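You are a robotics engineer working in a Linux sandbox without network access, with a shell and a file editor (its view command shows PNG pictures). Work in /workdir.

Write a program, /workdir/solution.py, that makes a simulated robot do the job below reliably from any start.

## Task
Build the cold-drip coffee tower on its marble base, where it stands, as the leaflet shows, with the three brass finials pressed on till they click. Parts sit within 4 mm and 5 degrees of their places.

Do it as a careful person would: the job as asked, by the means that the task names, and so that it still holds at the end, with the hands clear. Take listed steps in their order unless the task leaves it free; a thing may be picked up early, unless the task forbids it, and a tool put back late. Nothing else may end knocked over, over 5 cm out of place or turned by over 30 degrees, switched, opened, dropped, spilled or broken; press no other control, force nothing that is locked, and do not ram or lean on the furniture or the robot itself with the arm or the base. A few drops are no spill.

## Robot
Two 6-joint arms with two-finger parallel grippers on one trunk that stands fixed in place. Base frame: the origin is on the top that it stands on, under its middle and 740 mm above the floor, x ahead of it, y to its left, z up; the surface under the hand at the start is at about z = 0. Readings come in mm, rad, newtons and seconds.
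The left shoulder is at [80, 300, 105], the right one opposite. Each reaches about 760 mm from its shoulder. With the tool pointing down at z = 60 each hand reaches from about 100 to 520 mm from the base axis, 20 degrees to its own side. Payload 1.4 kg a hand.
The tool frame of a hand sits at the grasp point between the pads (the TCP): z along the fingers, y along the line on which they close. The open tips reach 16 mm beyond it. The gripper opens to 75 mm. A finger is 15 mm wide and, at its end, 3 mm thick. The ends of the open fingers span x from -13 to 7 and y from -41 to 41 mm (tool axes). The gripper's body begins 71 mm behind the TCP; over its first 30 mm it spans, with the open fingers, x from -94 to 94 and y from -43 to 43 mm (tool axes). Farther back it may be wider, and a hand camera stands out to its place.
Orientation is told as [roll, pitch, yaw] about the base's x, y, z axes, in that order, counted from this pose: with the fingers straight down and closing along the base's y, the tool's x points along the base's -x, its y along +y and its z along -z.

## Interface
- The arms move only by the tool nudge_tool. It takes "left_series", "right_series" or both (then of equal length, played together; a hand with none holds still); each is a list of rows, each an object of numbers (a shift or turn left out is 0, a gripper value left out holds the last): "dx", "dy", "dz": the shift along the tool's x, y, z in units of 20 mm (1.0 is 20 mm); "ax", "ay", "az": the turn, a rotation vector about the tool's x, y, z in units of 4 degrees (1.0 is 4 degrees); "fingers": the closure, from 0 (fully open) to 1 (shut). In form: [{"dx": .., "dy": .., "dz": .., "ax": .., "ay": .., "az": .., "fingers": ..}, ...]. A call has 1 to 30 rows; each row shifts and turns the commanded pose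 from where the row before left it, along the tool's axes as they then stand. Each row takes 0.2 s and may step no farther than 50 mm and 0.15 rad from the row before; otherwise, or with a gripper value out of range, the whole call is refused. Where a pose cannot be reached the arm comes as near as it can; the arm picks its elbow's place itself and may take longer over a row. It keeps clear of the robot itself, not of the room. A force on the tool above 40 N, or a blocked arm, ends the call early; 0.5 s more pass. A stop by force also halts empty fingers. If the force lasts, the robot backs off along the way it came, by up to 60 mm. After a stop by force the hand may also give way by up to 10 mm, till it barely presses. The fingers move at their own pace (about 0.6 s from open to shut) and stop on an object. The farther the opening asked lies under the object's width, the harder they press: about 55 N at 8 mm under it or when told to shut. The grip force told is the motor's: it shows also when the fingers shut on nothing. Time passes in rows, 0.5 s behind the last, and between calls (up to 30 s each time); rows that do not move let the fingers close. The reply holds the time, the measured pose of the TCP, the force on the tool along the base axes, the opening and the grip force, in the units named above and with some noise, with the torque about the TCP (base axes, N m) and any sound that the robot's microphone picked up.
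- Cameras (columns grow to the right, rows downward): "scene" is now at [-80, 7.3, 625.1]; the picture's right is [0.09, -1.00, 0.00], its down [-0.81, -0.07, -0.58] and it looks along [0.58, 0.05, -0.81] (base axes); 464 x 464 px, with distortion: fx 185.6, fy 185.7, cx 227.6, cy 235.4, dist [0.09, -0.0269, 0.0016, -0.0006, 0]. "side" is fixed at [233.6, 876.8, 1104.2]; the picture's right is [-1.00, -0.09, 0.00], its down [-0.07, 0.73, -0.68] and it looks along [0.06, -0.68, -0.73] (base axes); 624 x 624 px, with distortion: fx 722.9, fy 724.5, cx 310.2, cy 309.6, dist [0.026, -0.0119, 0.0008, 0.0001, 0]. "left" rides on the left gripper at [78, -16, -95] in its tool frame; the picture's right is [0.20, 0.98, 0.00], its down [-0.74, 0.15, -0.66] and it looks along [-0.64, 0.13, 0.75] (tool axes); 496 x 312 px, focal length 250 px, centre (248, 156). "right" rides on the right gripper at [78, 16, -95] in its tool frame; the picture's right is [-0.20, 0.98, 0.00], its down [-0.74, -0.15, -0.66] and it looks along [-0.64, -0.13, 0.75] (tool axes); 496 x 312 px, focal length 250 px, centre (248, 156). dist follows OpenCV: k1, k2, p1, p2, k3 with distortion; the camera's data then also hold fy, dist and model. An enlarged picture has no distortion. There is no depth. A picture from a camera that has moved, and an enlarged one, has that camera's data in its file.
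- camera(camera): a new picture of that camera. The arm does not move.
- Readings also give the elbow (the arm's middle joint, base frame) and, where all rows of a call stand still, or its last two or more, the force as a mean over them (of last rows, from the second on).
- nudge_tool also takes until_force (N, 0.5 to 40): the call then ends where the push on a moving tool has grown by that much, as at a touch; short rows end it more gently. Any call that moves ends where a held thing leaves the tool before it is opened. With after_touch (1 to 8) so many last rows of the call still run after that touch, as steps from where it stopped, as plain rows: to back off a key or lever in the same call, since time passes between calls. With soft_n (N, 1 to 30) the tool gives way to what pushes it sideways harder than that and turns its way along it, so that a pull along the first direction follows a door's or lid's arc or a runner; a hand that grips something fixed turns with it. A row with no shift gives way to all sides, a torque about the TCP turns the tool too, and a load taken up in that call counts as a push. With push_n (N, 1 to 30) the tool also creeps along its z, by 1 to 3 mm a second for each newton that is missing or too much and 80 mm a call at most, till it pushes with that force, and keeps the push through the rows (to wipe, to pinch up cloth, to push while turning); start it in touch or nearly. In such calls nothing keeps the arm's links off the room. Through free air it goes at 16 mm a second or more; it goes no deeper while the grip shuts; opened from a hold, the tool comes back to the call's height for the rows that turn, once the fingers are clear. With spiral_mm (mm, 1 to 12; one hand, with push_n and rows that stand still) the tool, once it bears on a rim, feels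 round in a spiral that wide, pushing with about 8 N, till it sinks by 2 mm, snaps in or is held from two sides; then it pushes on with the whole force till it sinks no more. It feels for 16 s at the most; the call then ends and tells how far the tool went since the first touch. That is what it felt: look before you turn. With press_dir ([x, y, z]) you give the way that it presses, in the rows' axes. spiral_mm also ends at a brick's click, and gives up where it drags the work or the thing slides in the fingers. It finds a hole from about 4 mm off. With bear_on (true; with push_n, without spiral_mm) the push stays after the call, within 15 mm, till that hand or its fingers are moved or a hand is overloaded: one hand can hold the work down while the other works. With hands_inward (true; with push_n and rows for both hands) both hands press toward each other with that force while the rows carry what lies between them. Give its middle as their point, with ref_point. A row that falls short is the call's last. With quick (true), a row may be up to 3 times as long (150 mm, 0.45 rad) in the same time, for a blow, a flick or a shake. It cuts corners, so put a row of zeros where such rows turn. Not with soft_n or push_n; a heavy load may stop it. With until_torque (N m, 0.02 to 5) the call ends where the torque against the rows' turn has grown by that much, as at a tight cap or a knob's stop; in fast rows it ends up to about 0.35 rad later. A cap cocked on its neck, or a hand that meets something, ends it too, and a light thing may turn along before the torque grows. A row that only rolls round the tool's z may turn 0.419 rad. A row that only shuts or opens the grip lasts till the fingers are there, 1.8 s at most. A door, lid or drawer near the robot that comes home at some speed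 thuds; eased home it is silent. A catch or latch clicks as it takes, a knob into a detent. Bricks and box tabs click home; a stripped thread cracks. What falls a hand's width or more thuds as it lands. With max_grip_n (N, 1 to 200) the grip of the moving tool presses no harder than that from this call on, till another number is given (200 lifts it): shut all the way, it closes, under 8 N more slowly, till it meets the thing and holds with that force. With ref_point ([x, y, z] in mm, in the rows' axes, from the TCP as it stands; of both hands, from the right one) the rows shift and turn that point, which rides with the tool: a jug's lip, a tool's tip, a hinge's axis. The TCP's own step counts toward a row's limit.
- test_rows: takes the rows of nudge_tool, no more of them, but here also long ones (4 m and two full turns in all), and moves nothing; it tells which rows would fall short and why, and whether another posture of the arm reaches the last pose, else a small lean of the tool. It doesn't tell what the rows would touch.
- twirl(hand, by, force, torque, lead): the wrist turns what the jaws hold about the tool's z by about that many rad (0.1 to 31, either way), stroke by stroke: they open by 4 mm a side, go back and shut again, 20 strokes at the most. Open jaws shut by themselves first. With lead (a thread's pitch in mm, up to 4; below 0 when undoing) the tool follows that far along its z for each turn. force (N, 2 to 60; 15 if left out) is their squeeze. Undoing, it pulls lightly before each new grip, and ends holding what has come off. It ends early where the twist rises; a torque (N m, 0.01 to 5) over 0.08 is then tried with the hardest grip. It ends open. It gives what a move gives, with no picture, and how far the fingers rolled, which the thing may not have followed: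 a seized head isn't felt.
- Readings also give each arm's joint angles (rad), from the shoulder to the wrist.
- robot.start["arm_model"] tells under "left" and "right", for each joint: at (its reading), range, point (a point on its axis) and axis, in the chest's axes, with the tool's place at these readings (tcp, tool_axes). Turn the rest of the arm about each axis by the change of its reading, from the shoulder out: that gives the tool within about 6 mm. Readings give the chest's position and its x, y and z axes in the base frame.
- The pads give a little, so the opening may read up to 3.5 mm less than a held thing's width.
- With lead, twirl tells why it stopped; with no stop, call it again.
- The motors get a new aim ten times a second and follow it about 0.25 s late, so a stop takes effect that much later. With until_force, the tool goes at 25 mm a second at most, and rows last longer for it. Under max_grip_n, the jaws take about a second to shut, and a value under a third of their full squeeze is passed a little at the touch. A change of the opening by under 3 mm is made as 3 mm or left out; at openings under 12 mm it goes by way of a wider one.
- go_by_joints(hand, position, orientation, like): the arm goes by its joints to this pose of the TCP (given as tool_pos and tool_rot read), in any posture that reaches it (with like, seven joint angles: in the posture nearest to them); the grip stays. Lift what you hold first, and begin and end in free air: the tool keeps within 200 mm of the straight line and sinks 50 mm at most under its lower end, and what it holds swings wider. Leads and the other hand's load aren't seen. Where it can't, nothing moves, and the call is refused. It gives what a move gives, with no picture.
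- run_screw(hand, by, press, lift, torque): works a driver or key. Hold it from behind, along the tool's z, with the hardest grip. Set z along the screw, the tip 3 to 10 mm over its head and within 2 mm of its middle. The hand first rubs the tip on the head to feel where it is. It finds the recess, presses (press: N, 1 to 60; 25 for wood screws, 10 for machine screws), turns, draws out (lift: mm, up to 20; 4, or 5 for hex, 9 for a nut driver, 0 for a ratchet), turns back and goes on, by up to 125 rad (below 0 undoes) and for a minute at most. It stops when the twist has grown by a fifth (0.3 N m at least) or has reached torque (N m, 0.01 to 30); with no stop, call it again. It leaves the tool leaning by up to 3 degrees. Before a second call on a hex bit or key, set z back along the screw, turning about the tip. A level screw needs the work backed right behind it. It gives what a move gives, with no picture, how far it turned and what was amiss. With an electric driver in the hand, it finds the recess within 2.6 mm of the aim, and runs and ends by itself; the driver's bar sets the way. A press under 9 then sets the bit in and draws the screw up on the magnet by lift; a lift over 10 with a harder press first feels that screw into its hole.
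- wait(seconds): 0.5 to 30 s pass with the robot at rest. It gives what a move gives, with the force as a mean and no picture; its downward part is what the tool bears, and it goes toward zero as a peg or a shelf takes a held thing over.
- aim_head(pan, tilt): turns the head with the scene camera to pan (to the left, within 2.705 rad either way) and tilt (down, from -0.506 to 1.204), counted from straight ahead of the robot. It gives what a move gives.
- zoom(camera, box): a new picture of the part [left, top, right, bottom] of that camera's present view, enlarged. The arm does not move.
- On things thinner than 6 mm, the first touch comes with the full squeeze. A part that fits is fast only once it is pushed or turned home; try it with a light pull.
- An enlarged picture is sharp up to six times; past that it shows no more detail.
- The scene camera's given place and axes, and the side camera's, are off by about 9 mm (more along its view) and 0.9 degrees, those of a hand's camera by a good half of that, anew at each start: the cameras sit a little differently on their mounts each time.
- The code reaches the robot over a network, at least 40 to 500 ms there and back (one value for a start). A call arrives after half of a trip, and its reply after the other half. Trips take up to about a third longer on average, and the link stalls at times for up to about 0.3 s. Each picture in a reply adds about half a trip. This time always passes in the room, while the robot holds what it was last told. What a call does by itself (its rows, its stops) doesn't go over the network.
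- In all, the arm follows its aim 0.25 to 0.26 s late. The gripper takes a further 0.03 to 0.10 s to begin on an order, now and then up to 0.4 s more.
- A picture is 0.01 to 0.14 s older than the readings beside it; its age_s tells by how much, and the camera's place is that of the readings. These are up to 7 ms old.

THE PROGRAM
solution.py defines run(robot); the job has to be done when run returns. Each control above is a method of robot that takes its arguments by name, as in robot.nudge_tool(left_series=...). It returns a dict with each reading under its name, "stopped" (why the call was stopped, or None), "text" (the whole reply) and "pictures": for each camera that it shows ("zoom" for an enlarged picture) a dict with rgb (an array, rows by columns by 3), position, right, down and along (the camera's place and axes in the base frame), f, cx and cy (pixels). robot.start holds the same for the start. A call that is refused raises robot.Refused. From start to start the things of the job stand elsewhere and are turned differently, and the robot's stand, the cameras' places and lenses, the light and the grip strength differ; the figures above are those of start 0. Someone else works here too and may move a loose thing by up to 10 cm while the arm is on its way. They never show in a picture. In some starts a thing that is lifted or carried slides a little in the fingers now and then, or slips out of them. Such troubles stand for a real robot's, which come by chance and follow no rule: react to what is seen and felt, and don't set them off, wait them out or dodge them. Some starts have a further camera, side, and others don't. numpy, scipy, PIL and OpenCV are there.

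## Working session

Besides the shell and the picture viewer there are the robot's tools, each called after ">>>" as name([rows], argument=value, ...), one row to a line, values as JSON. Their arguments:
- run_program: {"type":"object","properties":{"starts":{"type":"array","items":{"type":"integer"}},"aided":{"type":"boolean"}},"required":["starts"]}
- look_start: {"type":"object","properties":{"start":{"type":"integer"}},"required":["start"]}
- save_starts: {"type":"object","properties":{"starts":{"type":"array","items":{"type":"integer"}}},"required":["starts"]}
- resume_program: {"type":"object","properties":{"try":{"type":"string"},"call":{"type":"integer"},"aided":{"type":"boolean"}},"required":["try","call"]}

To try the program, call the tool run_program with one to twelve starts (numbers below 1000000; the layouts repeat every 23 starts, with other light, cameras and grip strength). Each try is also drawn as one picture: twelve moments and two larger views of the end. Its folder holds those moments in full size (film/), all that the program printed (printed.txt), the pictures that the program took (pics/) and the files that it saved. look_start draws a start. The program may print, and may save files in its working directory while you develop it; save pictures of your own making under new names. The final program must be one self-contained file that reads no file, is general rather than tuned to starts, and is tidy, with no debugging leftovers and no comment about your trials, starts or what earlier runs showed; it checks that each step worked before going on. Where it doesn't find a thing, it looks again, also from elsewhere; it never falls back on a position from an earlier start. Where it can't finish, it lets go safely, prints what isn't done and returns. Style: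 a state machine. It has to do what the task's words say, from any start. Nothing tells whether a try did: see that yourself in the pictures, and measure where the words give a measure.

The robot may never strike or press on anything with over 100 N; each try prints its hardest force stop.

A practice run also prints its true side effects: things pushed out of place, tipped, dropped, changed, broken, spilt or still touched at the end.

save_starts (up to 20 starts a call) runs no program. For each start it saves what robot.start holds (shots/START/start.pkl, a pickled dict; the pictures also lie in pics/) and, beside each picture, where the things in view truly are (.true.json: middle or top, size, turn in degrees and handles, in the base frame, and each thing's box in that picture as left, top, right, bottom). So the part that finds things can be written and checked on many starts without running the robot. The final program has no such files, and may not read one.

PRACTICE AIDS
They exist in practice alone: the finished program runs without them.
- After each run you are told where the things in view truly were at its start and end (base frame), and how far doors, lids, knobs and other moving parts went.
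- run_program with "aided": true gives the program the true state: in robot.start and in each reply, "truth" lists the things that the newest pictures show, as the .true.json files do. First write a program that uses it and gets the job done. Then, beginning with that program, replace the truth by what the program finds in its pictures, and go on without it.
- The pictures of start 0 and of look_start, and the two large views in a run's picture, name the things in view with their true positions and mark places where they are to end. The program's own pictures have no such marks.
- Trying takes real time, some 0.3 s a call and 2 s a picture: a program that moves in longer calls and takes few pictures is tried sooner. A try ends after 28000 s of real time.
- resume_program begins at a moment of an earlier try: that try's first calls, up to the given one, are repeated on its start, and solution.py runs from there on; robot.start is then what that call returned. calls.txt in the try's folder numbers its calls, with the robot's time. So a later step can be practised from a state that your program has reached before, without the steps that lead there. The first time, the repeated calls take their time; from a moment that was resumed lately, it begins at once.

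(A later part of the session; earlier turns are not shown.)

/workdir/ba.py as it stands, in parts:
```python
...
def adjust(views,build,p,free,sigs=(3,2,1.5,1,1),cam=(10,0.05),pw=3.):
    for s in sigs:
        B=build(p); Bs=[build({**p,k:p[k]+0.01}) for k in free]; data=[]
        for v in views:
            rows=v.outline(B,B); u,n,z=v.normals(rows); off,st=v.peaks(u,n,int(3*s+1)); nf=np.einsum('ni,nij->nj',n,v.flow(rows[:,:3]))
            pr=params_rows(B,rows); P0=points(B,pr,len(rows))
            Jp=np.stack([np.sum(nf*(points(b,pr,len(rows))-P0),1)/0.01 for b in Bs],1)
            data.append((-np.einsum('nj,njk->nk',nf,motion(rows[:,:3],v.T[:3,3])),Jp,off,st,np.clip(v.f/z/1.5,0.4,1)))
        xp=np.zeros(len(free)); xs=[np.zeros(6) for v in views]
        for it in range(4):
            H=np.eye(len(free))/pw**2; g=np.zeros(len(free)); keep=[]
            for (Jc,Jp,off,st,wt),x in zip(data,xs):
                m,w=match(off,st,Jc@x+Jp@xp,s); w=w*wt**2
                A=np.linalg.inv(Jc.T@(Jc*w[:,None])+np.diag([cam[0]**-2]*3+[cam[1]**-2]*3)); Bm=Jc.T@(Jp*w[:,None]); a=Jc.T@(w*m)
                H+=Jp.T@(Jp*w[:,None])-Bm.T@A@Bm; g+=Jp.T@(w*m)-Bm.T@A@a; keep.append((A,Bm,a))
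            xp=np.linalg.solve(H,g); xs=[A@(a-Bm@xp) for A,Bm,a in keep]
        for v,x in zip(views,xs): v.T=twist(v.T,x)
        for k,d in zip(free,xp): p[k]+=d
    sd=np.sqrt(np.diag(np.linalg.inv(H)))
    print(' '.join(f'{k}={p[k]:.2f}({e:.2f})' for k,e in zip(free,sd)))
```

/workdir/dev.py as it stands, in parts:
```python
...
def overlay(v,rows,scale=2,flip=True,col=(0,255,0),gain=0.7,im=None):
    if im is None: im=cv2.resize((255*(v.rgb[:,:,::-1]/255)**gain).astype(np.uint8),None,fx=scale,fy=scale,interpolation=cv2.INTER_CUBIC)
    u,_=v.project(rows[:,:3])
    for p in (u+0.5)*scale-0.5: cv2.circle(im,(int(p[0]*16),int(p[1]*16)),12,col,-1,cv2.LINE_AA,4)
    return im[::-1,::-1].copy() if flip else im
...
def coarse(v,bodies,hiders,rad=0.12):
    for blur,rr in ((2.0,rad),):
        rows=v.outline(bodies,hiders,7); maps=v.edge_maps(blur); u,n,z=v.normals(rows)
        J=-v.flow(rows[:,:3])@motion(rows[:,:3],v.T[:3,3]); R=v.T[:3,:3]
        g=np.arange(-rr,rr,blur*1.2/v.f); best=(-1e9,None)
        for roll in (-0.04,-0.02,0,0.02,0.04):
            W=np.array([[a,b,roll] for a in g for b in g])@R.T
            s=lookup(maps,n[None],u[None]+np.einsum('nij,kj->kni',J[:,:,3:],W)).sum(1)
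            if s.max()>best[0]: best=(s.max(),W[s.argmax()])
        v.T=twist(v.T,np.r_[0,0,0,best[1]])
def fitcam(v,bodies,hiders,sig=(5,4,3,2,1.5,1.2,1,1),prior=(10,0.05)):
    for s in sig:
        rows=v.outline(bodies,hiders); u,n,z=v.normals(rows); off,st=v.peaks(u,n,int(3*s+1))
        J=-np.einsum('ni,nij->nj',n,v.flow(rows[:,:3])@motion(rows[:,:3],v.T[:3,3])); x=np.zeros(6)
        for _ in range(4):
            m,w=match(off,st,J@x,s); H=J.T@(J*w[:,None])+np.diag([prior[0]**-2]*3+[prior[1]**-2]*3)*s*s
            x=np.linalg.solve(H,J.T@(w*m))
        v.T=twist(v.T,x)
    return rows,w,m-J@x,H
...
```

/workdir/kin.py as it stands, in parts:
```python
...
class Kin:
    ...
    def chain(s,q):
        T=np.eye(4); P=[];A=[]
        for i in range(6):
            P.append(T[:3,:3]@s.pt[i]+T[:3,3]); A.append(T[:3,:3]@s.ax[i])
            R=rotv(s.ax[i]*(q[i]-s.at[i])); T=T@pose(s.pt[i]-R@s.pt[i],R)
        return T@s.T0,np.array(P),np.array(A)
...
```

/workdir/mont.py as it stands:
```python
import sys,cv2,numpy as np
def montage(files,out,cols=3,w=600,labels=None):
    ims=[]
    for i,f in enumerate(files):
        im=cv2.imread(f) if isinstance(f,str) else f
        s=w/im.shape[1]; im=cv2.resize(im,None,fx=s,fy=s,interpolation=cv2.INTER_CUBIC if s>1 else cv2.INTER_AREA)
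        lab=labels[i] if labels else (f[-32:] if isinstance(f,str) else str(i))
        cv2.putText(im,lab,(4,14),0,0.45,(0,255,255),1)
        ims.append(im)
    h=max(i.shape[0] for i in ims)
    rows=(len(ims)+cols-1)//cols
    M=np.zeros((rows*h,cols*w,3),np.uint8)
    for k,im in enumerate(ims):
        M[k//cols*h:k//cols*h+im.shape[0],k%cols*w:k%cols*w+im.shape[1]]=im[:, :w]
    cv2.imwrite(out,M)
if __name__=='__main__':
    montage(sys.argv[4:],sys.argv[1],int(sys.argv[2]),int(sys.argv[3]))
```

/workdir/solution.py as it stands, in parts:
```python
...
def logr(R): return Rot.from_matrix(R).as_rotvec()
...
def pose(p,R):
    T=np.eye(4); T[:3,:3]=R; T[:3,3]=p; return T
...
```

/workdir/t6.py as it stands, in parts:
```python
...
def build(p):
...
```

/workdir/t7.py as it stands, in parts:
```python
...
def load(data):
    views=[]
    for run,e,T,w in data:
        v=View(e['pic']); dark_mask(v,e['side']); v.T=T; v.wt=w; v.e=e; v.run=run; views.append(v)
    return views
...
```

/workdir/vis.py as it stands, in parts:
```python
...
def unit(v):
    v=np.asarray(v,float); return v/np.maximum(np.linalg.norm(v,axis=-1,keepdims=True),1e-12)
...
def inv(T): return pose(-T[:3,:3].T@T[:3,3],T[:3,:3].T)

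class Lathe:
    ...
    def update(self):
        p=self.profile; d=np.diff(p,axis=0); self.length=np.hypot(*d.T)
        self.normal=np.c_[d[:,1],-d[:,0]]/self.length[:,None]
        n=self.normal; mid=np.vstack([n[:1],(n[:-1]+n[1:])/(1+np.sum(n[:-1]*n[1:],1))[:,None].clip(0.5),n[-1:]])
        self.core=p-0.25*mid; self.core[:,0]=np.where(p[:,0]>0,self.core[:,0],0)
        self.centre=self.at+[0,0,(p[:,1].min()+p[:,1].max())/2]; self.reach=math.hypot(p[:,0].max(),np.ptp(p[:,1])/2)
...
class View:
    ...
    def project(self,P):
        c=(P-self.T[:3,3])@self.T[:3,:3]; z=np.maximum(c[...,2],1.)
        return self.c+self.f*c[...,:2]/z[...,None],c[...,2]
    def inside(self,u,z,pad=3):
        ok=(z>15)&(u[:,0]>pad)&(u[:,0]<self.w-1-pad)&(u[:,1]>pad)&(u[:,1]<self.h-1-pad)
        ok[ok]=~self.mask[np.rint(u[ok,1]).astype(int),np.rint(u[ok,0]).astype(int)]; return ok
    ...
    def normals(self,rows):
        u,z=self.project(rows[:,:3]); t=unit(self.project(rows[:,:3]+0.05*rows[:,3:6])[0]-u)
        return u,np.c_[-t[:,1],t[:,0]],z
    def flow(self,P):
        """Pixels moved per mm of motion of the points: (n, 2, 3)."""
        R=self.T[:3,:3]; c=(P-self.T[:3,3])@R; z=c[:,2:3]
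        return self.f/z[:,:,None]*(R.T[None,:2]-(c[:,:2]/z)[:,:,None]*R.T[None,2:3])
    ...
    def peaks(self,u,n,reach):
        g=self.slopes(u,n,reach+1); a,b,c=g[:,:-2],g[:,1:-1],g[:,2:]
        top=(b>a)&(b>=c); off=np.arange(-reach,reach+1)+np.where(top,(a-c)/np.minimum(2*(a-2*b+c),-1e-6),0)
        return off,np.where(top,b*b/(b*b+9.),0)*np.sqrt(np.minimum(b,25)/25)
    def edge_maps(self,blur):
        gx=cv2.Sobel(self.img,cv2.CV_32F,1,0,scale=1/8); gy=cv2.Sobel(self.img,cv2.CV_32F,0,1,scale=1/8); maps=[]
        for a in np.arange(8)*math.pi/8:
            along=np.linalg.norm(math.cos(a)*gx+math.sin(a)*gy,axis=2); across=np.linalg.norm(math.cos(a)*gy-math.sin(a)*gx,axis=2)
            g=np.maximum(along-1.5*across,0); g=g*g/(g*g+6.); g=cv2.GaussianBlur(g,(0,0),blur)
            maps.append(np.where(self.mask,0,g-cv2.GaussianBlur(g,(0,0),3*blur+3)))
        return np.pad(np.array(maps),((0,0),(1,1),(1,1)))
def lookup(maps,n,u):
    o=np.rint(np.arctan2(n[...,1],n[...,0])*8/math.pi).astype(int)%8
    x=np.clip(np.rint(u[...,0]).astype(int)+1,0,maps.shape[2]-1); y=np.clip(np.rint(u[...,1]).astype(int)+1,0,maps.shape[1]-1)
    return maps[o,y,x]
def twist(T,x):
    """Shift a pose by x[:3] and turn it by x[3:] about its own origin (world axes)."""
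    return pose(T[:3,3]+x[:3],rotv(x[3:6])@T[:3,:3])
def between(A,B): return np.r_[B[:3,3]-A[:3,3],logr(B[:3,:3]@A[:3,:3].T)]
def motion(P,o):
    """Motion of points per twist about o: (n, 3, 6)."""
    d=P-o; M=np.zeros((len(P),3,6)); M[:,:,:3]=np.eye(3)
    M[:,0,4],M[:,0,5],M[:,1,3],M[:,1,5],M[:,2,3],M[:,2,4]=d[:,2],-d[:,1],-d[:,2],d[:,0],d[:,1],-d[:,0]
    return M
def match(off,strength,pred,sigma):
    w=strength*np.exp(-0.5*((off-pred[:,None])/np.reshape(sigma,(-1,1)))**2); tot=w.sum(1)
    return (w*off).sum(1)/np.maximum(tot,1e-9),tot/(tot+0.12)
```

```bash
cd /workdir; cat > t9.py <<'E'
from t7 import *
p,data=pickle.load(open('ba1.pkl','rb'))
p.update(bx=430,by=0,byaw=0,bh=20,pR=62,hR=62)
views=load(data)
adjust(views,lambda p:build(p)[:9],p,[k for k in p if k not in('hl','hs','bz','x0','x1','y0','y1','bx','by','byaw','pR','hR')],sigs=(1,0.8,0.8),cam=(3,0.01))
B=build(p)[:9]; out=[]
for v in load(pickle.load(open('ba0.pkl','rb'))):
    if v.wt<0.62 or np.linalg.norm(between(v.read,v.T)[:3])>22: v.T=v.read.copy(); coarse(v,B,B,0.14)
    rows,w,r,H=fitcam(v,B,B,sig=(4,3,2,1.5,1,1))
    out.append((v.run,v.e,v.T,w.mean(),v.read,H))
print(np.array([o[3] for o in out]).round(2))
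pickle.dump((p,out),open('ba2.pkl','wb'))
E
time python3 t9.py
cat > t10.py <<'E'
from dev import *
p,out=pickle.load(open('ba2.pkl','rb'))
def grav(K,q):
    T,P,A=K.chain(q); wrist=T[:3,3]-44*T[:3,0]
    ms=[(1.2,(P[1]+P[2])/2,1),(0.9,(P[2]+P[3])/2,2),(0.45,P[3]*0.2+P[4]*0.8,3),(0.35,wrist-155*T[:3,2],4),(0.55,wrist-85*T[:3,2],5)]
    return T,P,A,np.array([sum(m*np.cross(c-P[j],[0,0,-9.81e-3])@A[j] for m,c,l in ms if l>=j) for j in range(6)])
for run in ('007_start12','007_start2','007_start5'):
  st,_=pickle.load(open(f'runs/{run}/log.pkl','rb'))
  for side in('left','right'):
    K=Kin(st,side); D=[o for o in out if o[0]==run and o[1]['side']==side and o[3]>0.6]
    for model in ('b','bk','bks'):
        As=[];ys=[];Ws=[]
        for _,e,T,w,read,H in D:
            Tt,P,A,tau=grav(K,e['q']); c=T[:3,3]
            Jq=np.vstack([np.cross(A,c-P).T,A.T]); R=T[:3,:3]; X=np.zeros((6,6)); X[:3,:3]=R; X[3:,3:]=R
            cols=[Jq,X]
            if 'k' in model: cols.append((Jq*tau)[:,1:5])
            if 's' in model: cols.append((Jq*np.tanh(tau/0.05))[:,1:5])
            As.append(np.hstack(cols)); ys.append(between(read,T)); Ws.append(np.linalg.inv(np.linalg.inv(H)*2+np.diag([0.3**2]*3+[0.001**2]*3)))
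        n=As[0].shape[1]; pri=np.array([0.06]*6+[5]*3+[0.01]*3+[0.03]*(n-12)); wt=np.ones(len(As))
        for it in range(5):
            Hh=np.diag(pri**-2.)+sum(w*a.T@W@a for a,W,w in zip(As,Ws,wt)); x=np.linalg.solve(Hh,sum(w*a.T@W@y for a,W,y,w in zip(As,Ws,ys,wt)))
            res=np.array([y-a@x for a,y in zip(As,ys)]); chi=np.array([r@W@r for r,W in zip(res,Ws)]); wt=1/(1+chi/30)
        print(run,side,model,len(D),'res mm',np.median(np.abs(res[:,:3]),0).round(2),'deg',np.degrees(np.median(np.abs(res[:,3:]),0)).round(2),'chi',np.median(chi).round(1))
        print('      b',np.degrees(x[:6]).round(2),'cam',x[6:9].round(1),np.degrees(x[9:12]).round(2),'k',np.degrees(x[12:]).round(2))
E
python3 t10.py
```

```text
br=84.89(0.02) bh=21.19(0.05) bc=3.15(0.05) ri=35.83(0.03) ro=42.44(0.02) rh=0.81(0.04) pr=4.83(0.03) ph=9.76(0.24) pc=1.70(0.28) r=9.30(0.01) fr=9.08(0.02) fh=14.28(0.06) sl=120.21(0.05) ss=105.25(0.05) tr=4.74(0.01) tc=1.16(0.07) sr=75.86(0.04) si=22.18(0.20) sh=10.03(0.07) hr=5.38(0.10)
[0.83 0.82 0.82 0.82 0.83 0.84 0.83 0.82 0.83 0.81 0.83 0.83 0.8  0.82 0.83 0.81 0.84 0.83 0.82 0.81 0.83 0.8  0.83 0.8  0.8  0.81 0.82 0.82 0.8  0.8  0.82 0.8  0.83
 0.81 0.84 0.83 0.86 0.83 0.83 0.85 0.83 0.83 0.79 0.81 0.83 0.83 0.59 0.82 0.6  0.84 0.83 0.79 0.7  0.84 0.83 0.81 0.82 0.65 0.84 0.81 0.84 0.83 0.68 0.82 0.81 0.83
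 0.84 0.8  0.8  0.81 0.82 0.83 0.81 0.82 0.83 0.81 0.83 0.84 0.81 0.84 0.81 0.86 0.83 0.83 0.85 0.83 0.82 0.8  0.81 0.81 0.81 0.81 0.81 0.83 0.82 0.8  0.82 0.81 0.82
 0.81 0.8  0.79 0.81 0.81 0.83 0.8  0.81 0.8  0.84 0.78 0.84 0.83 0.81 0.83 0.84 0.83 0.83 0.82 0.85 0.82 0.84 0.84 0.82 0.85 0.84 0.85 0.84 0.85 0.85 0.83 0.84 0.81]
007_start12 left b 22 res mm [0.52 0.99 1.66] deg [0.13 0.24 0.18] chi 36.8
      b [ 1.25 -0.5   1.52 -1.85  2.18  1.87] cam [-2.5 -1.5 -0.2] [-0.12  1.07  0.23] k []
007_start12 left bk 22 res mm [0.41 1.15 1.66] deg [0.14 0.19 0.16] chi 34.1
      b [ 1.28 -0.88  2.13 -2.02  2.23  1.91] cam [-2.4 -0.7 -0.7] [-0.05  1.03  0.2 ] k [ 0.09 -0.07 -0.1  -0.46]
007_start12 left bks 22 res mm [0.4  1.13 1.68] deg [0.14 0.18 0.16] chi 34.0
      b [ 1.28 -0.91  1.89 -1.66  2.23  1.91] cam [-2.4 -0.6 -0.7] [-0.03  1.04  0.21] k [ 0.08 -0.11 -0.06 -0.29  0.07  0.47 -0.42 -0.03]
007_start12 right b 22 res mm [0.48 0.65 1.05] deg [0.06 0.06 0.11] chi 11.4
      b [-0.45  0.41  0.16  1.32  0.14 -1.19] cam [-0.4  0.4  6.4] [0.65 0.04 0.34] k []
007_start12 right bk 22 res mm [0.48 0.62 1.  ] deg [0.09 0.06 0.11] chi 11.6
      b [-0.42  0.47 -1.59  1.37  0.15 -1.13] cam [-0.5 -0.4  7.2] [0.65 0.04 0.31] k [-0.01  0.31  0.3   0.1 ]
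007_start12 right bks 22 res mm [0.4  0.64 1.  ] deg [0.1  0.06 0.11] chi 12.3
      b [-0.42  0.41 -1.19  1.08  0.15 -1.11] cam [-0.6 -0.4  7.1] [0.65 0.05 0.3 ] k [-0.01  0.29  0.3   0.84  0.07 -0.3   0.27 -0.1 ]
007_start2 left b 21 res mm [1.87 1.98 1.91] deg [0.28 0.19 0.26] chi 68.4
      b [ 1.56 -1.43  2.21 -5.03  0.19  3.88] cam [ -6.8   8.7 -13.5] [-0.68  0.49  0.19] k []
007_start2 left bk 21 res mm [1.24 2.36 2.04] deg [0.16 0.16 0.16] chi 76.8
      b [ 1.6  -1.95 -0.75 -3.52  0.26  4.04] cam [-6.   3.6 -9.5] [-1.1   0.36  0.19] k [0.22 0.28 0.36 3.5 ]
007_start2 left bks 21 res mm [1.19 2.61 1.99] deg [0.14 0.14 0.16] chi 65.7
      b [ 1.6  -2.06 -0.27 -2.93  0.26  4.04] cam [-6.1  4.  -9.7] [-1.06  0.37  0.2 ] k [ 0.2   0.22  0.38  3.6   0.15 -0.07 -0.73 -0.04]
007_start2 right b 22 res mm [0.43 0.56 0.48] deg [0.05 0.1  0.08] chi 9.6
      b [-0.46 -0.09  0.68 -0.12 -1.25  0.68] cam [ 2.4 -4.4  0.5] [ 0.11 -0.19 -0.26] k []
007_start2 right bk 22 res mm [0.37 0.31 0.56] deg [0.07 0.06 0.11] chi 7.6
      b [-0.44 -0.26 -1.13 -0.03 -1.23  0.63] cam [ 2.5 -5.4  1.7] [ 0.11 -0.22 -0.21] k [0.04 0.31 0.37 0.55]
007_start2 right bks 22 res mm [0.33 0.31 0.58] deg [0.05 0.07 0.1 ] chi 6.9
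      b [-0.44 -0.32 -0.79 -0.05 -1.23  0.65] cam [ 2.4 -5.3  1.6] [ 0.12 -0.21 -0.22] k [ 0.04  0.29  0.37  1.21  0.08 -0.2  -0.01 -0.09]
007_start5 left b 22 res mm [0.53 0.74 1.66] deg [0.09 0.11 0.1 ] chi 26.9
      b [-0.57  0.94 -0.85  2.65 -0.15 -3.05] cam [ 1.2 -2.3 -0.8] [ 0.   -0.02 -0.3 ] k []
007_start5 left bk 22 res mm [0.5  0.87 1.7 ] deg [0.1  0.11 0.11] chi 24.3
      b [-0.6   0.99 -0.37  2.38 -0.18 -3.  ] cam [ 1.3 -1.6 -1.5] [ 0.07 -0.07 -0.22] k [-0.02 -0.05  0.05 -0.69]
007_start5 left bks 22 res mm [0.48 0.84 1.7 ] deg [0.1  0.11 0.11] chi 24.9
      b [-0.61  0.97 -0.22  1.89 -0.19 -3.  ] cam [ 1.3 -1.6 -1.4] [ 0.07 -0.07 -0.21] k [-0.03 -0.07  0.08 -1.15  0.04 -0.06  0.47  0.07]
007_start5 right b 22 res mm [0.7 0.9 1.4] deg [0.1  0.08 0.08] chi 17.7
      b [ 1.33 -0.77  1.26 -2.29  1.93  3.22] cam [ 6.6  3.1 -9.2] [-0.67 -0.73  0.3 ] k []
007_start5 right bk 22 res mm [0.43 0.77 1.29] deg [0.11 0.09 0.1 ] chi 12.2
      b [ 1.29 -1.15  0.35 -2.    1.86  3.55] cam [ 5.9  2.3 -7.9] [-0.73 -0.49  0.  ] k [0.08 0.14 0.08 1.1 ]
007_start5 right bks 22 res mm [0.41 0.76 1.31] deg [0.12 0.09 0.1 ] chi 11.8
      b [ 1.29 -1.18  0.32 -1.61  1.86  3.55] cam [ 5.9  2.3 -7.9] [-0.73 -0.49 -0.  ] k [ 0.08  0.13  0.08  0.68  0.05  0.08 -0.4   0.05]
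real	0m51.606s
user	0m46.407s
sys	0m2.108s
```

```bash
cd /workdir; cat > t11.py <<'E'
from dev import *
p,out=pickle.load(open('ba2.pkl','rb'))
def grav(K,q):
    T,P,A=K.chain(q); wrist=T[:3,3]-44*T[:3,0]
    ms=[(1.2,(P[1]+P[2])/2,1),(0.9,(P[2]+P[3])/2,2),(0.45,P[3]*0.2+P[4]*0.8,3),(0.35,wrist-155*T[:3,2],4),(0.55,wrist-85*T[:3,2],5)]
    return T,P,A,np.array([sum(m*np.cross(c-P[j],[0,0,-9.81e-3])@A[j] for m,c,l in ms if l>=j) for j in range(6)])
def fit(run,side,model,show=False):
    st,_=pickle.load(open(f'runs/{run}/log.pkl','rb'))
    K=Kin(st,side); D=[o for o in out if o[0]==run and o[1]['side']==side and o[3]>0.75]
    As=[];ys=[];Ws=[]
    for _,e,T,w,read,H in D:
        Tt,P,A,tau=grav(K,e['q']); c=T[:3,3]
        Jq=np.vstack([np.cross(A,c-P).T,A.T]); R=T[:3,:3]; X=np.zeros((6,6)); X[:3,:3]=R; X[3:,3:]=R
        cols=[Jq,X]; pri=[0.06]*6+[5]*3+[0.01]*3
        if 'k' in model: cols.append((Jq*tau)[:,1:5]); pri+=[0.03]*4
        if 'g' in model: cols.append(Jq*(e['q']-[0,0,1.5,0,1.57,0])); pri+=[0.03]*6
        if 'm' in model: cols.append(motion(c[None],P[0])[0]); pri+=[5]*3+[0.02]*3
        if 'l' in model: cols.append(np.array([np.r_[unit(P[i+1]-P[i]),0,0,0] for i in (1,2,3)]).T); pri+=[5]*3
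        if 'f' in model: cols.append(np.r_[np.array([430,0,20])-c,0,0,0][:,None]); pri+=[0.03]
        As.append(np.hstack(cols)); ys.append(between(read,T)); Ws.append(np.linalg.inv(np.linalg.inv(H)*2+np.diag([0.3**2]*3+[0.001**2]*3)))
    pri=np.array(pri); wt=np.ones(len(As))
    for it in range(5):
        Hh=np.diag(pri**-2.)+sum(w*a.T@W@a for a,W,w in zip(As,Ws,wt)); x=np.linalg.solve(Hh,sum(w*a.T@W@y for a,W,y,w in zip(As,Ws,ys,wt)))
        res=np.array([y-a@x for a,y in zip(As,ys)]); chi=np.array([r@W@r for r,W in zip(res,Ws)]); wt=1/(1+chi/30)
    if show:
        print(np.where(pri<1,np.degrees(x),x).round(2))
        if show>1:
          for o,r,y in zip(D,res,ys): print(o[1]['q'].round(2),r[:3].round(1),np.degrees(r[3:]).round(2),y[:3].round(1))
    return np.mean(np.minimum(chi,100))
if __name__=='__main__':
  for model in ('b','k','g','m','l','f','kg','km','kf','gm','kgm','kgml'):
    print(model,np.array([fit(r,s,model) for r in ('007_start12','007_start2','007_start5') for s in('left','right')]).round(1))
  fit('007_start2','left','k',2)
E
python3 t11.py
```

```text
b [41.1 16.1 64.9 10.5 29.2 28.6]
k [35.8 13.8 53.1  8.2 28.2 20.9]
g [34.5 12.7 51.   8.1 25.4 20.7]Traceback (most recent call last):
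  File "/workdir/t11.py", line 32, in <module>
    print(model,np.array([fit(r,s,model) for r in ('007_start12','007_start2','007_start5') for s in('left','right')]).round(1))
                          ~~~^^^^^^^^^^^
  File "/workdir/t11.py", line 20, in fit
    As.append(np.hstack(cols)); ys.append(between(read,T)); Ws.append(np.linalg.inv(np.linalg.inv(H)*2+np.diag([0.3**2]*3+[0.001**2]*3)))
              ~~~~~~~~~^^^^^^
    return _nx.concatenate(arrs, 1, dtype=dtype, casting=casting)
           ~~~~~~~~~~~~~~~^^^^^^^^^^^^^^^^^^^^^^^^^^^^^^^^^^^^^^^
ValueError: all the input array dimensions except for the concatenation axis must match exactly, but along dimension 0, the array at index 0 has size 6 and the array at index 2 has size 3
```

```bash
cd /workdir; sed -i 's/cols.append(motion(c\[None\],P\[0\])\[0\])/cols.append(np.vstack([motion(c[None],P[0])[0],np.eye(6)[3:]]))/' t11.py; python3 t11.py
```

```text
b [41.1 16.1 64.9 10.5 29.2 28.6]
k [35.8 13.8 53.1  8.2 28.2 20.9]
g [34.5 12.7 51.   8.1 25.4 20.7]
m [ 7.3  5.3 15.   5.3  7.1  5.8]
l [35.2 10.4 55.6  9.5 27.2 22.5]
f [39.5 14.  57.1 10.  27.5 22.9]
kg [34.3 12.  50.1  7.8 25.3 20.4]
km [ 6.   4.6 11.2  4.7  6.8  4.3]
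kf [35.6 11.2 49.5  8.2 26.8 19.1]
gm [ 5.8  4.5 10.5  4.4  6.7  4.2]
kgm [5.8 4.4 9.9 4.3 6.6 4. ]
kgml [5.7 4.3 8.9 4.2 6.5 3.9]
[  1.52  -2.22   0.86  -4.42   0.22   4.09  -6.91   7.49 -11.48  -0.85   0.36   0.3    0.22   0.18   0.12   2.5 ]
[ 0.1  -0.55  1.93  1.45  1.09 -0.96] [-0.7  0.2  2.8] [0.01 0.06 0.1 ] [-10.7  -2.8   8.5]
[ 0.97 -0.37  1.89  1.16  1.79  0.39] [ 0.3  1.5 -0.4] [ 0.16 -0.13  0.07] [-12.7 -15.3   7.7]
[ 0.82 -0.37  1.82  1.26  1.51 -0.13] [-0.3 -2.4  0.9] [ 0.09  0.15 -0.09] [-14.1 -13.3   6.6]
[ 0.49 -0.18  1.64  1.33  1.34 -0.56] [0.5 1.2 0.6] [-0.01 -0.07  0.13] [-11.4  -8.7   6.8]
[ 0.94 -0.45  1.78  1.34  1.64  0.15] [-1.  -2.3  0. ] [0.14 0.15 0.14] [-14.4 -15.2   6.7]
[ 1.31 -0.25  1.75  1.29  1.95  0.78] [-2.5 -0.2 -2.9] [ 0.16 -0.38 -0.23] [-18.1 -17.4   8.2]
[ 0.45 -0.15  1.63  1.34  1.24 -0.76] [-0.4 -1.1  1.1] [ 0.   -0.21 -0.08] [-12.1  -7.8   7.9]
[ 1.09 -0.05  1.56  1.35  1.81  0.64] [-0.6  2.8 -2.7] [-0.26 -0.39  0.08] [-13.3 -16.8   6.4]
[ 1.11 -0.19  1.88  1.07  1.81  0.53] [-0.4  0.8 -1.6] [-0.08 -0.28 -0.18] [-15.1 -16.4   7.3]
[ 1.05 -0.14  1.52  1.43  1.78  0.55] [-1.6  2.  -2.6] [-0.18 -0.18 -0.22] [-13.8 -16.5   6.5]
[ 0.66 -0.72  2.05  1.3   1.43 -0.25] [-1.9 -1.6  2.4] [-0.2   0.11 -0.08] [-13.5 -10.4   6.2]
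[ 0.93 -0.06  1.44  1.42  1.81 -0.96] [-1.4 -4.7  2.7] [0.88 0.07 0.66] [-20.8  -9.3   3.5]
[ 0.18 -0.53  1.88  1.29  1.26 -1.48] [-2.3 -2.5  6.9] [0.85 0.19 0.21] [-16.6  -2.3  11.7]
[ 0.73  0.03  1.44  1.42  1.51 -0.25] [ 0.7  1.6 -1.3] [-0.23 -0.    0.22] [-12.  -12.9   4.2]
[ 0.72 -0.08  1.6   1.22  1.49  1.07] [-4.9  6.4 -4.8] [-0.73 -1.09  0.01] [-6.9 -7.6 11.8]
[ 1.38 -0.34  1.86  1.32  2.02 -0.36] [-4.3 -8.5  3. ] [1.19 0.04 0.61] [-26.  -13.2  -0.6]
[ 1.37 -0.01  1.46  1.47  1.99  0.63] [-1.  -0.  -2.1] [-0.03 -0.18 -0.05] [-19.7 -18.7   4.1]
```

```bash
cd /workdir; cat > t12.py <<'E'
from t11 import *
np.set_printoptions(linewidth=220)
for r in ('007_start12','007_start2','007_start5'):
  for s in('left','right'): fit(r,s,'km',1)
fit('007_start12','left','km',2)
E
python3 t12.py | cut -c1-200 | head -20
```

```text
[ 0.5   0.15  0.55 -1.47  1.83  1.95  2.07 -4.31  4.08  0.07  0.3   0.1   0.06  0.04  0.25  1.13 -3.3  -0.92  1.05 -0.03 -1.17 -0.06]
[ 0.07  0.05 -0.15  1.73 -0.03 -0.33 -0.44  1.33  4.31  0.67  0.19  0.25  0.03  0.09  0.18  0.99  7.62  0.56 -3.23 -0.04 -0.65  0.01]
[  0.02  -0.3   -0.44  -4.43  -0.05   2.84  -1.3    6.24  -3.43  -0.4   -0.15  -0.45   0.08   0.18   0.04   1.81 -14.7    1.4    3.04   0.22  -0.8   -0.  ]
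[-0.36 -0.09 -0.31  0.19 -1.52  0.81  2.14 -4.76  1.2   0.15 -0.12 -0.03  0.04  0.11  0.25  0.75  2.09 -1.24 -1.65 -0.26 -0.54 -0.04]
[ 0.09  0.32  0.31  2.5  -0.55 -1.72  0.88  0.72 -4.77  0.07 -0.43 -0.18  0.03 -0.03  0.24  0.4  11.18  0.75 -3.51  0.3  -1.1  -0.01]
[ 0.71 -0.12 -0.02 -2.18  1.72  3.53  3.37  2.01 -3.47 -0.4  -0.08  0.02  0.06  0.11  0.3   1.35 -5.55 -1.16  1.01  0.19 -0.72  0.08]
[ 0.5   0.15  0.55 -1.47  1.83  1.95  2.07 -4.31  4.08  0.07  0.3   0.1   0.06  0.04  0.25  1.13 -3.3  -0.92  1.05 -0.03 -1.17 -0.06]
[ 0.1  -0.57  1.94  1.44  1.09 -0.96] [-0.4  0.6  0.2] [-0.04  0.01  0.19] [-3.8 -0.8 -4.1]
[ 0.98 -0.37  1.91  1.15  1.78  0.4 ] [ 0.7  0.7 -0.9] [-0.04 -0.06 -0.07] [-1.5 -5.4 -9.7]
[1.18 0.18 1.31 1.4  1.89 0.88] [-0.7  0.3 -0.1] [ 0.03 -0.05 -0.19] [ -4.1  -7.  -11.8]
[ 0.83 -0.37  1.83  1.25  1.52 -0.13] [-0.3 -0.8  0.4] [ 0.03  0.02 -0.09] [-4.1 -6.3 -6.9]
[ 0.25 -0.16  1.64  1.35  1.31 -1.77] [-0.3 -0.4 -0.1] [-0.    0.   -0.09] [-4.3 -1.9 -0.4]
[ 0.5  -0.19  1.66  1.33  1.34 -0.56] [0.1 0.5 0.1] [0.01 0.02 0.16] [-4.  -3.6 -4.8]
[ 0.95 -0.45  1.8   1.34  1.65  0.16] [-0.2 -0.6 -0.2] [ 0.01 -0.04  0.19] [-3.4 -6.9 -8.5]
[ 1.32 -0.25  1.76  1.29  1.95  0.78] [-0.5  0.3 -0.2] [-0.02 -0.04 -0.25] [ -3.4  -7.1 -10.7]
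[ 1.33 -0.36  1.74  1.42  2.06 -0.03] [ 0.1 -0.2 -0.2] [-0.04 -0.01  0.14] [-3.9 -6.1 -7.6]
[ 0.45 -0.17  1.65  1.32  1.24 -0.77] [ 0.2 -0.3  0.2] [ 0.02 -0.05 -0.02] [-4.  -4.  -3.8]
[ 1.09 -0.06  1.57  1.34  1.8   0.64] [ 0.8  1.1 -0.4] [-0.03 -0.04 -0.01] [ -2.7  -5.6 -11.1]
[ 1.12 -0.2   1.89  1.07  1.81  0.54] [-0.4  0.1  0.1] [ 0.01 -0.03 -0.17] [ -3.2  -6.  -10. ]
[ 1.05 -0.14  1.53  1.43  1.78  0.55] [-0.5  0.4 -0.4] [-0.04 -0.02 -0.25] [ -3.9  -6.5 -10.4]
```

```bash
cd /workdir
cat > arm0.py <<'E'
from vis import *
def turn(axis,a):
    a=np.asarray(a,float); R=np.zeros(a.shape+(3,3)); i,j=(axis+1)%3,(axis+2)%3
    R[...,axis,axis]=1; R[...,i,i]=R[...,j,j]=np.cos(a); R[...,j,i]=np.sin(a); R[...,i,j]=-np.sin(a); return R
G=dict(sx=20.,sz=105.,up=264.,fore=252.24,bend=0.2402,w=74.,tx=44.,tz=166.3)
def chain(q,base,g=G):
    q=np.asarray(q,float); Rz=turn(2,q[...,0]); ahead=Rz[...,0]
    d=lambda a: np.sin(a)[...,None]*ahead+np.cos(a)[...,None]*Rz[...,2]
    S=np.r_[base,g['sz']]+g['sx']*ahead; E=S+g['up']*d(q[...,1]); W=E+g['fore']*d(q[...,1]+q[...,2]-g['bend'])
    th=q[...,1:4].sum(-1); N=W+g['w']*d(th); Rw=Rz@turn(1,th); R=Rw@turn(0,q[...,4])@turn(2,q[...,5])
    return S,E,W,N,Rw,R,N+R@[g['tx'],0,g['tz']]
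E
cat > t13.py <<'E'
from arm0 import *
from scipy.optimize import least_squares
np.set_printoptions(suppress=True,precision=4,linewidth=170)
for side,sg in(('left',1),('right',-1)):
    Q=[];C=[];Tp=[]
    for s in (2,5,12):
        st,L=pickle.load(open(f'runs/007_start{s}/log.pkl','rb'))
        for e in L:
            if e['side']==side and e['tag']=='cal':
                q=e['q']; Q.append([-sg*q[0],q[1],q[2],q[3],-sg*(q[4]-math.pi/2),-sg*q[5]]); C.append(View(e['pic']).read); Tp.append(e['T'])
    Q=np.array(Q);C=np.array(C);Tp=np.array(Tp)
    S,E,W,N,Rw,R,P=chain(Q,[60,300*sg]); print(side,(P-Tp[:,:3,3]).mean(0),(P-Tp[:,:3,3]).std(0),np.array([logr(a@b.T) for a,b in zip(R,Tp[:,:3,:3])]).std(0))
    X=np.array([inv(pose(p,r))@c for p,r,c in zip(P,R,C)]); print(X.mean(0)[:3],X.std(0)[:3,3],logr(X.mean(0)[:3,:3]))
    for k in range(3): print('   bias',(Tp[:,:3,3]-(C@inv(X.mean(0)))[:,:3,3])[22*k:22*k+22].mean(0),(Tp[:,:3,3]-(C@inv(X.mean(0)))[:,:3,3])[22*k:22*k+22].std(0))
E
python3 t13.py
```

```text
left [-0.0118 -0.0225 -0.044 ] [0.1978 0.2097 0.238 ] [0.0011 0.001  0.0009]
[[  0.2032  -0.7385  -0.6429  77.9331]
 [  0.9791   0.1533   0.1334 -16.2076]
 [  0.0001  -0.6566   0.7542 -94.8215]] [0.6095 0.5766 0.3767] [-0.5995 -0.488   1.3034]
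   bias [0.6166 0.4455 0.5078] [0.2551 0.1854 0.1521]
   bias [ 0.2598 -0.6499 -0.2709] [0.1813 0.1511 0.1668]
   bias [-0.8957  0.2933 -0.1274] [0.1728 0.1998 0.1574]
right [-0.0009  0.0212 -0.0751] [0.1932 0.2141 0.248 ] [0.0009 0.001  0.001 ]
[[ -0.2028  -0.7387  -0.6428  77.7   ]
 [  0.9792  -0.153   -0.133   16.0888]
 [ -0.0001  -0.6564   0.7544 -95.2817]] [0.3529 0.4273 0.2274] [-0.5148 -0.6322  1.6898]
   bias [-0.0026  0.3273  0.1473] [0.1772 0.1597 0.1325]
   bias [ 0.3165 -0.1598  0.0442] [0.1582 0.1685 0.1617]
   bias [-0.4606 -0.3369 -0.111 ] [0.1349 0.2345 0.1622]
```

```bash
cd /workdir; cat > t14.py <<'E'
from dev import *
import glob
def X0(side):
    s=1 if side=='left' else -1
    R=np.array([[.203*s,.9792,0],[-.7386,.1532*s,-.6565],[-.6428,.1332*s,.7543]]).T; U,_,V=np.linalg.svd(R); return pose([78,-16*s,-95],U@V)
p=dict(t0=3,y1=8,z1=-12,y2=29,z2=-57,xt=-7,ys=3.5,xs=-50,zs=-33,y0=0,x2=7)
def wires(p,gap):
    g=type('G',(),p); out=[]
    for s in (1,-1):
        W=np.array([(g.x2,g.y2,g.z2),(7,g.y1,g.z1),(7,g.t0,16),(7,g.y0,16),(g.xt,g.y0,16),(g.xs,g.ys,g.zs)],float); W[:,1]=s*(W[:,1]+gap/2); out.append(W)
    return out
def sample(p,gap):
    P=[];T=[]
    for W in wires(p,gap):
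        for i,m in enumerate((8,10,3,3,12)):
            s=(np.arange(m)+.5)/m; P.append(W[i]+s[:,None]*(W[i+1]-W[i])); T.append(np.tile(unit(W[i+1]-W[i]),(m,1)))
    return np.c_[np.vstack(P),np.vstack(T)]
groups=[]
for s in (2,5,12):
    st,L=pickle.load(open(f'runs/007_start{s}/log.pkl','rb'))
    for side in('left','right'):
        vs=[]
        for e in L:
            if e['side']==side and e['tag'][:6]=='finger' and e['gap']>40:
                v=View(e['pic']); v.gap=e['gap']; vs.append(v)
        groups.append([side,vs,X0(side),s])
# coarse
for g in groups:
    v=g[1][0]; v.T=g[2]; rows=sample(p,v.gap); maps=v.edge_maps(1.5); u,n,z=v.normals(rows); F=v.flow(rows[:,:3]); a=np.arange(-14,14.1,0.8)
    D=np.array([[x,y,zz] for x in a for y in a for zz in a[::3]])@v.T[:3,:3].T
    sc=lookup(maps,n[None],u[None]-np.einsum('nij,kj->kni',F,D)).sum(1); g[2]=twist(g[2],np.r_[D[sc.argmax()],0,0,0])
free=list(p)
for s in (3,2,2,1.5,1,1,1):
    n_=len(free)+6*len(groups); data=[]
    for gi,(side,vs,X,_) in enumerate(groups):
        for v in vs:
            v.T=X; rows=sample(p,v.gap); ok=v.inside(*v.project(rows[:,:3])); u,n,z=v.normals(rows); nf=np.einsum('ni,nij->nj',n,v.flow(rows[:,:3])); k=v.f/250
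            J=np.zeros((len(rows),n_)); J[:,:len(free)]=np.stack([np.sum(nf*(sample({**p,f:p[f]+.01},v.gap)-rows)[:,:3],1)/.01 for f in free],1)
            J[:,len(free)+6*gi:len(free)+6*gi+6]=-np.einsum('nj,njk->nk',nf,motion(rows[:,:3],X[:3,3])); off,st=v.peaks(u,n,int(3*s*k+1)); data.append((J[ok],off[ok],st[ok],s*k))
    pri=np.r_[np.full(len(free),5.),np.tile([4,4,4,.007,.007,.007],len(groups))]; x0=np.r_[np.zeros(len(free)),np.concatenate([between(g[2],X0(g[0])) for g in groups])]; x=np.zeros(n_)
    for it in range(4):
        H=np.diag(pri**-2.); b=H@x0
        for J,off,st,sg in data:
            m,w=match(off,st,J@x,sg); H=H+J.T@(J*w[:,None]); b=b+J.T@(w*m)
        x=np.linalg.solve(H,b)
    for i,f in enumerate(free): p[f]+=x[i]
    for gi,g in enumerate(groups): g[2]=twist(g[2],x[len(free)+6*gi:][:6])
print({k:round(v,2) for k,v in p.items()})
for g in groups:
    d=between(X0(g[0]),g[2]); print(g[3],g[0],d[:3]@X0(g[0])[:3,:3],np.degrees(d[3:])@X0(g[0])[:3,:3])
ims=[]
for g in groups[:2]:
    v=g[1][1]; v.T=g[2]; ims.append(overlay(v,sample(p,v.gap),flip=False))
montage(ims,'v/a.png',2,800)
E
python3 t14.py
```

```text
{'t0': np.float64(2.94), 'y1': np.float64(7.67), 'z1': np.float64(-10.5), 'y2': np.float64(27.18), 'z2': np.float64(-58.0), 'xt': np.float64(-6.08), 'ys': np.float64(2.01), 'xs': np.float64(-48.87), 'zs': np.float64(-34.08), 'y0': np.float64(0.1), 'x2': np.float64(6.85)}
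2 left [-1.266  4.964 -3.268] [-0.293 -0.086 -0.324]
2 right [ 1.804 -6.532  2.075] [ 0.191 -0.003 -0.082]
5 left [ 0.496 -0.826 -4.218] [ 0.141 -0.316 -0.281]
5 right [ 3.723  1.423 -3.736] [-0.308 -0.199  0.166]
12 left [ 2.536 -5.252  3.924] [0.08  0.085 0.343]
12 right [-0.172 -0.905  5.28 ] [0.657 0.124 0.357]
```

```bash
cd /workdir
cat > t15.py <<'E'
from t11 import *
import t11
def model(run,side):
    st,_=pickle.load(open(f'runs/{run}/log.pkl','rb')); K=Kin(st,side)
    def cols(q,T):
        Tt,P,A,tau=grav(K,q); c=T[:3,3]; Jq=np.vstack([np.cross(A,c-P).T,A.T]); R=T[:3,:3]; X=np.zeros((6,6)); X[:3,:3]=R; X[3:,3:]=R
        return np.hstack([Jq,X,(Jq*tau)[:,1:5],np.vstack([motion(c[None],P[0])[0],np.eye(6)[3:]])])
    H=np.diag(np.array([0.06]*6+[5]*3+[0.01]*3+[0.02]*4+[8]*3+[0.02]*3)**-2.); b=0
    for o in out:
        if o[0]==run and o[1]['side']==side and o[3]>0.75:
            a=cols(o[1]['q'],o[2]); W=np.linalg.inv(np.linalg.inv(o[5])*2+np.diag([0.3**2]*3+[0.001**2]*3)); H=H+a.T@W@a; b=b+a.T@W@between(o[4],o[2])
    x=np.linalg.solve(H,b)
    def f(q,read):
        T=read
        for _ in range(3): T=twist(read,cols(q,T)@x)
        return T
    return f
M={s:model('007_start2',s) for s in('left','right')}
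V=[]
for run in('006_start2','008_start2'):
    for e in pickle.load(open(f'runs/{run}/log.pkl','rb'))[1]:
        if e['side']=='side': continue
        v=View(e['pic']); V.append((run,e,M[e['side']](e['q'],v.read)))
pickle.dump(V,open('close2.pkl','wb'))
print([(i,e['tag'],e['side'][0],round(e['pic']['f'])) for i,(r,e,T) in enumerate(V)])
E
python3 t15.py
cat >> dev.py <<'E'
def rectify(v,foot,axis,w,z0,z1,ppm=5,grid=10):
    foot=np.array(foot,float); axis=unit(axis); side=unit(np.cross(foot-v.T[:3,3],axis))
    r=np.arange(-w*ppm,w*ppm)/ppm; z=np.arange(z1*ppm,z0*ppm,-1)/ppm
    u,_=v.project(foot+r[None,:,None]*side+z[:,None,None]*axis)
    im=cv2.remap((255*(v.rgb[:,:,::-1]/255)**0.65).astype(np.uint8),u.astype(np.float32),None,cv2.INTER_CUBIC)
    for a in range(-100,101,grid):
        for b in range(-100,200,grid):
            cv2.circle(im,(int((a+w)*ppm),int((z1-b)*ppm)),1,(0,255,0) if a and b%50 else (0,0,255),-1)
    return im
E
cat > t16.py <<'E'
from dev import *
V=pickle.load(open('close2.pkl','rb'))
def vw(i):
    v=View(V[i][1]['pic']); v.T=V[i][2]; return v
def best(foot,h,n=1):
    s=[]
    for i in range(len(V)):
        v=vw(i); u,z=v.project(np.array([foot,np.array(foot)+[0,0,h]],float))
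        if v.inside(u,z,8).all(): s.append((v.f/z.mean(),i))
    return [i for _,i in sorted(s)[::-1][:n]]
ims=[];lab=[]
for n,foot,h,w,k in(('car',(508,160,8),92,50,0),('cup',(508,255,8),96,50,0),('tank',(508,-160,8),114,50,0),('filt',(501,368,8),48,35,0),('scr',(508,-338,8),22,35,0),('lid',(546,-244,8),33,35,0)):
    i=best(foot,h)[0]; ims.append(rectify(vw(i),foot,(0,0,1),w,*((-20,125) if w>40 else (-25,65)),ppm=6)); lab.append(f'{n} {i}')
i=23+8
for i in best((206,136,0),22,2):
    a=np.array([math.cos(math.radians(-160)),math.sin(math.radians(-160)),0.1]); 
ims2=[]
montage(ims[:3],'v/a1.png',3,600,lab[:3]); montage(ims[3:],'v/a2.png',3,600,lab[3:])
cv2.imwrite('v/a.png',np.vstack([cv2.imread('v/a1.png'),cv2.imread('v/a2.png')]))
E
python3 t16.py
```

```text
[(0, 'base', 'l', 250), (1, 'base', 'l', 325), (2, 'post', 'l', 250), (3, 'post', 'l', 394), (4, 'fin', 'l', 250), (5, 'fin', 'l', 688), (6, 'car', 'l', 250), (7, 'car', 'l', 508), (8, 'cup', 'l', 250), (9, 'cup', 'l', 484), (10, 'filt', 'l', 250), (11, 'filt', 'l', 639), (12, 'shelf', 'l', 250), (13, 'shelf', 'l', 286), (14, 'post', 'r', 250), (15, 'post', 'r', 392), (16, 'tank', 'r', 250), (17, 'tank', 'r', 452), (18, 'lid', 'r', 250), (19, 'lid', 'r', 610), (20, 'scr', 'r', 250), (21, 'scr', 'r', 575), (22, 'base', 'l', 250), (23, 'basez', 'l', 308), (24, 'base', 'l', 250), (25, 'basez', 'l', 307), (26, 'posttop', 'l', 250), (27, 'posttopz', 'l', 637), (28, 'fin', 'l', 250), (29, 'finz', 'l', 706), (30, 'fin', 'l', 250), (31, 'finz', 'l', 704), (32, 'fin', 'l', 250), (33, 'finz', 'l', 708), (34, 'fin', 'l', 250), (35, 'finz', 'l', 701), (36, 'cup', 'l', 250), (37, 'cupz', 'l', 527), (38, 'filt', 'l', 250), (39, 'filtz', 'l', 632), (40, 'filt', 'l', 250), (41, 'filtz', 'l', 634), (42, 'shelf', 'l', 250), (43,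 'shelfz', 'l', 335), (44, 'shelf', 'l', 250), (45, 'shelfz', 'l', 336), (46, 'shelf', 'l', 250), (47, 'shelfz', 'l', 368), (48, 'shelf', 'l', 250), (49, 'shelfz', 'l', 370), (50, 'scr', 'r', 250), (51, 'scrz', 'r', 570), (52, 'scr', 'r', 250), (53, 'scrz', 'r', 564)]
```

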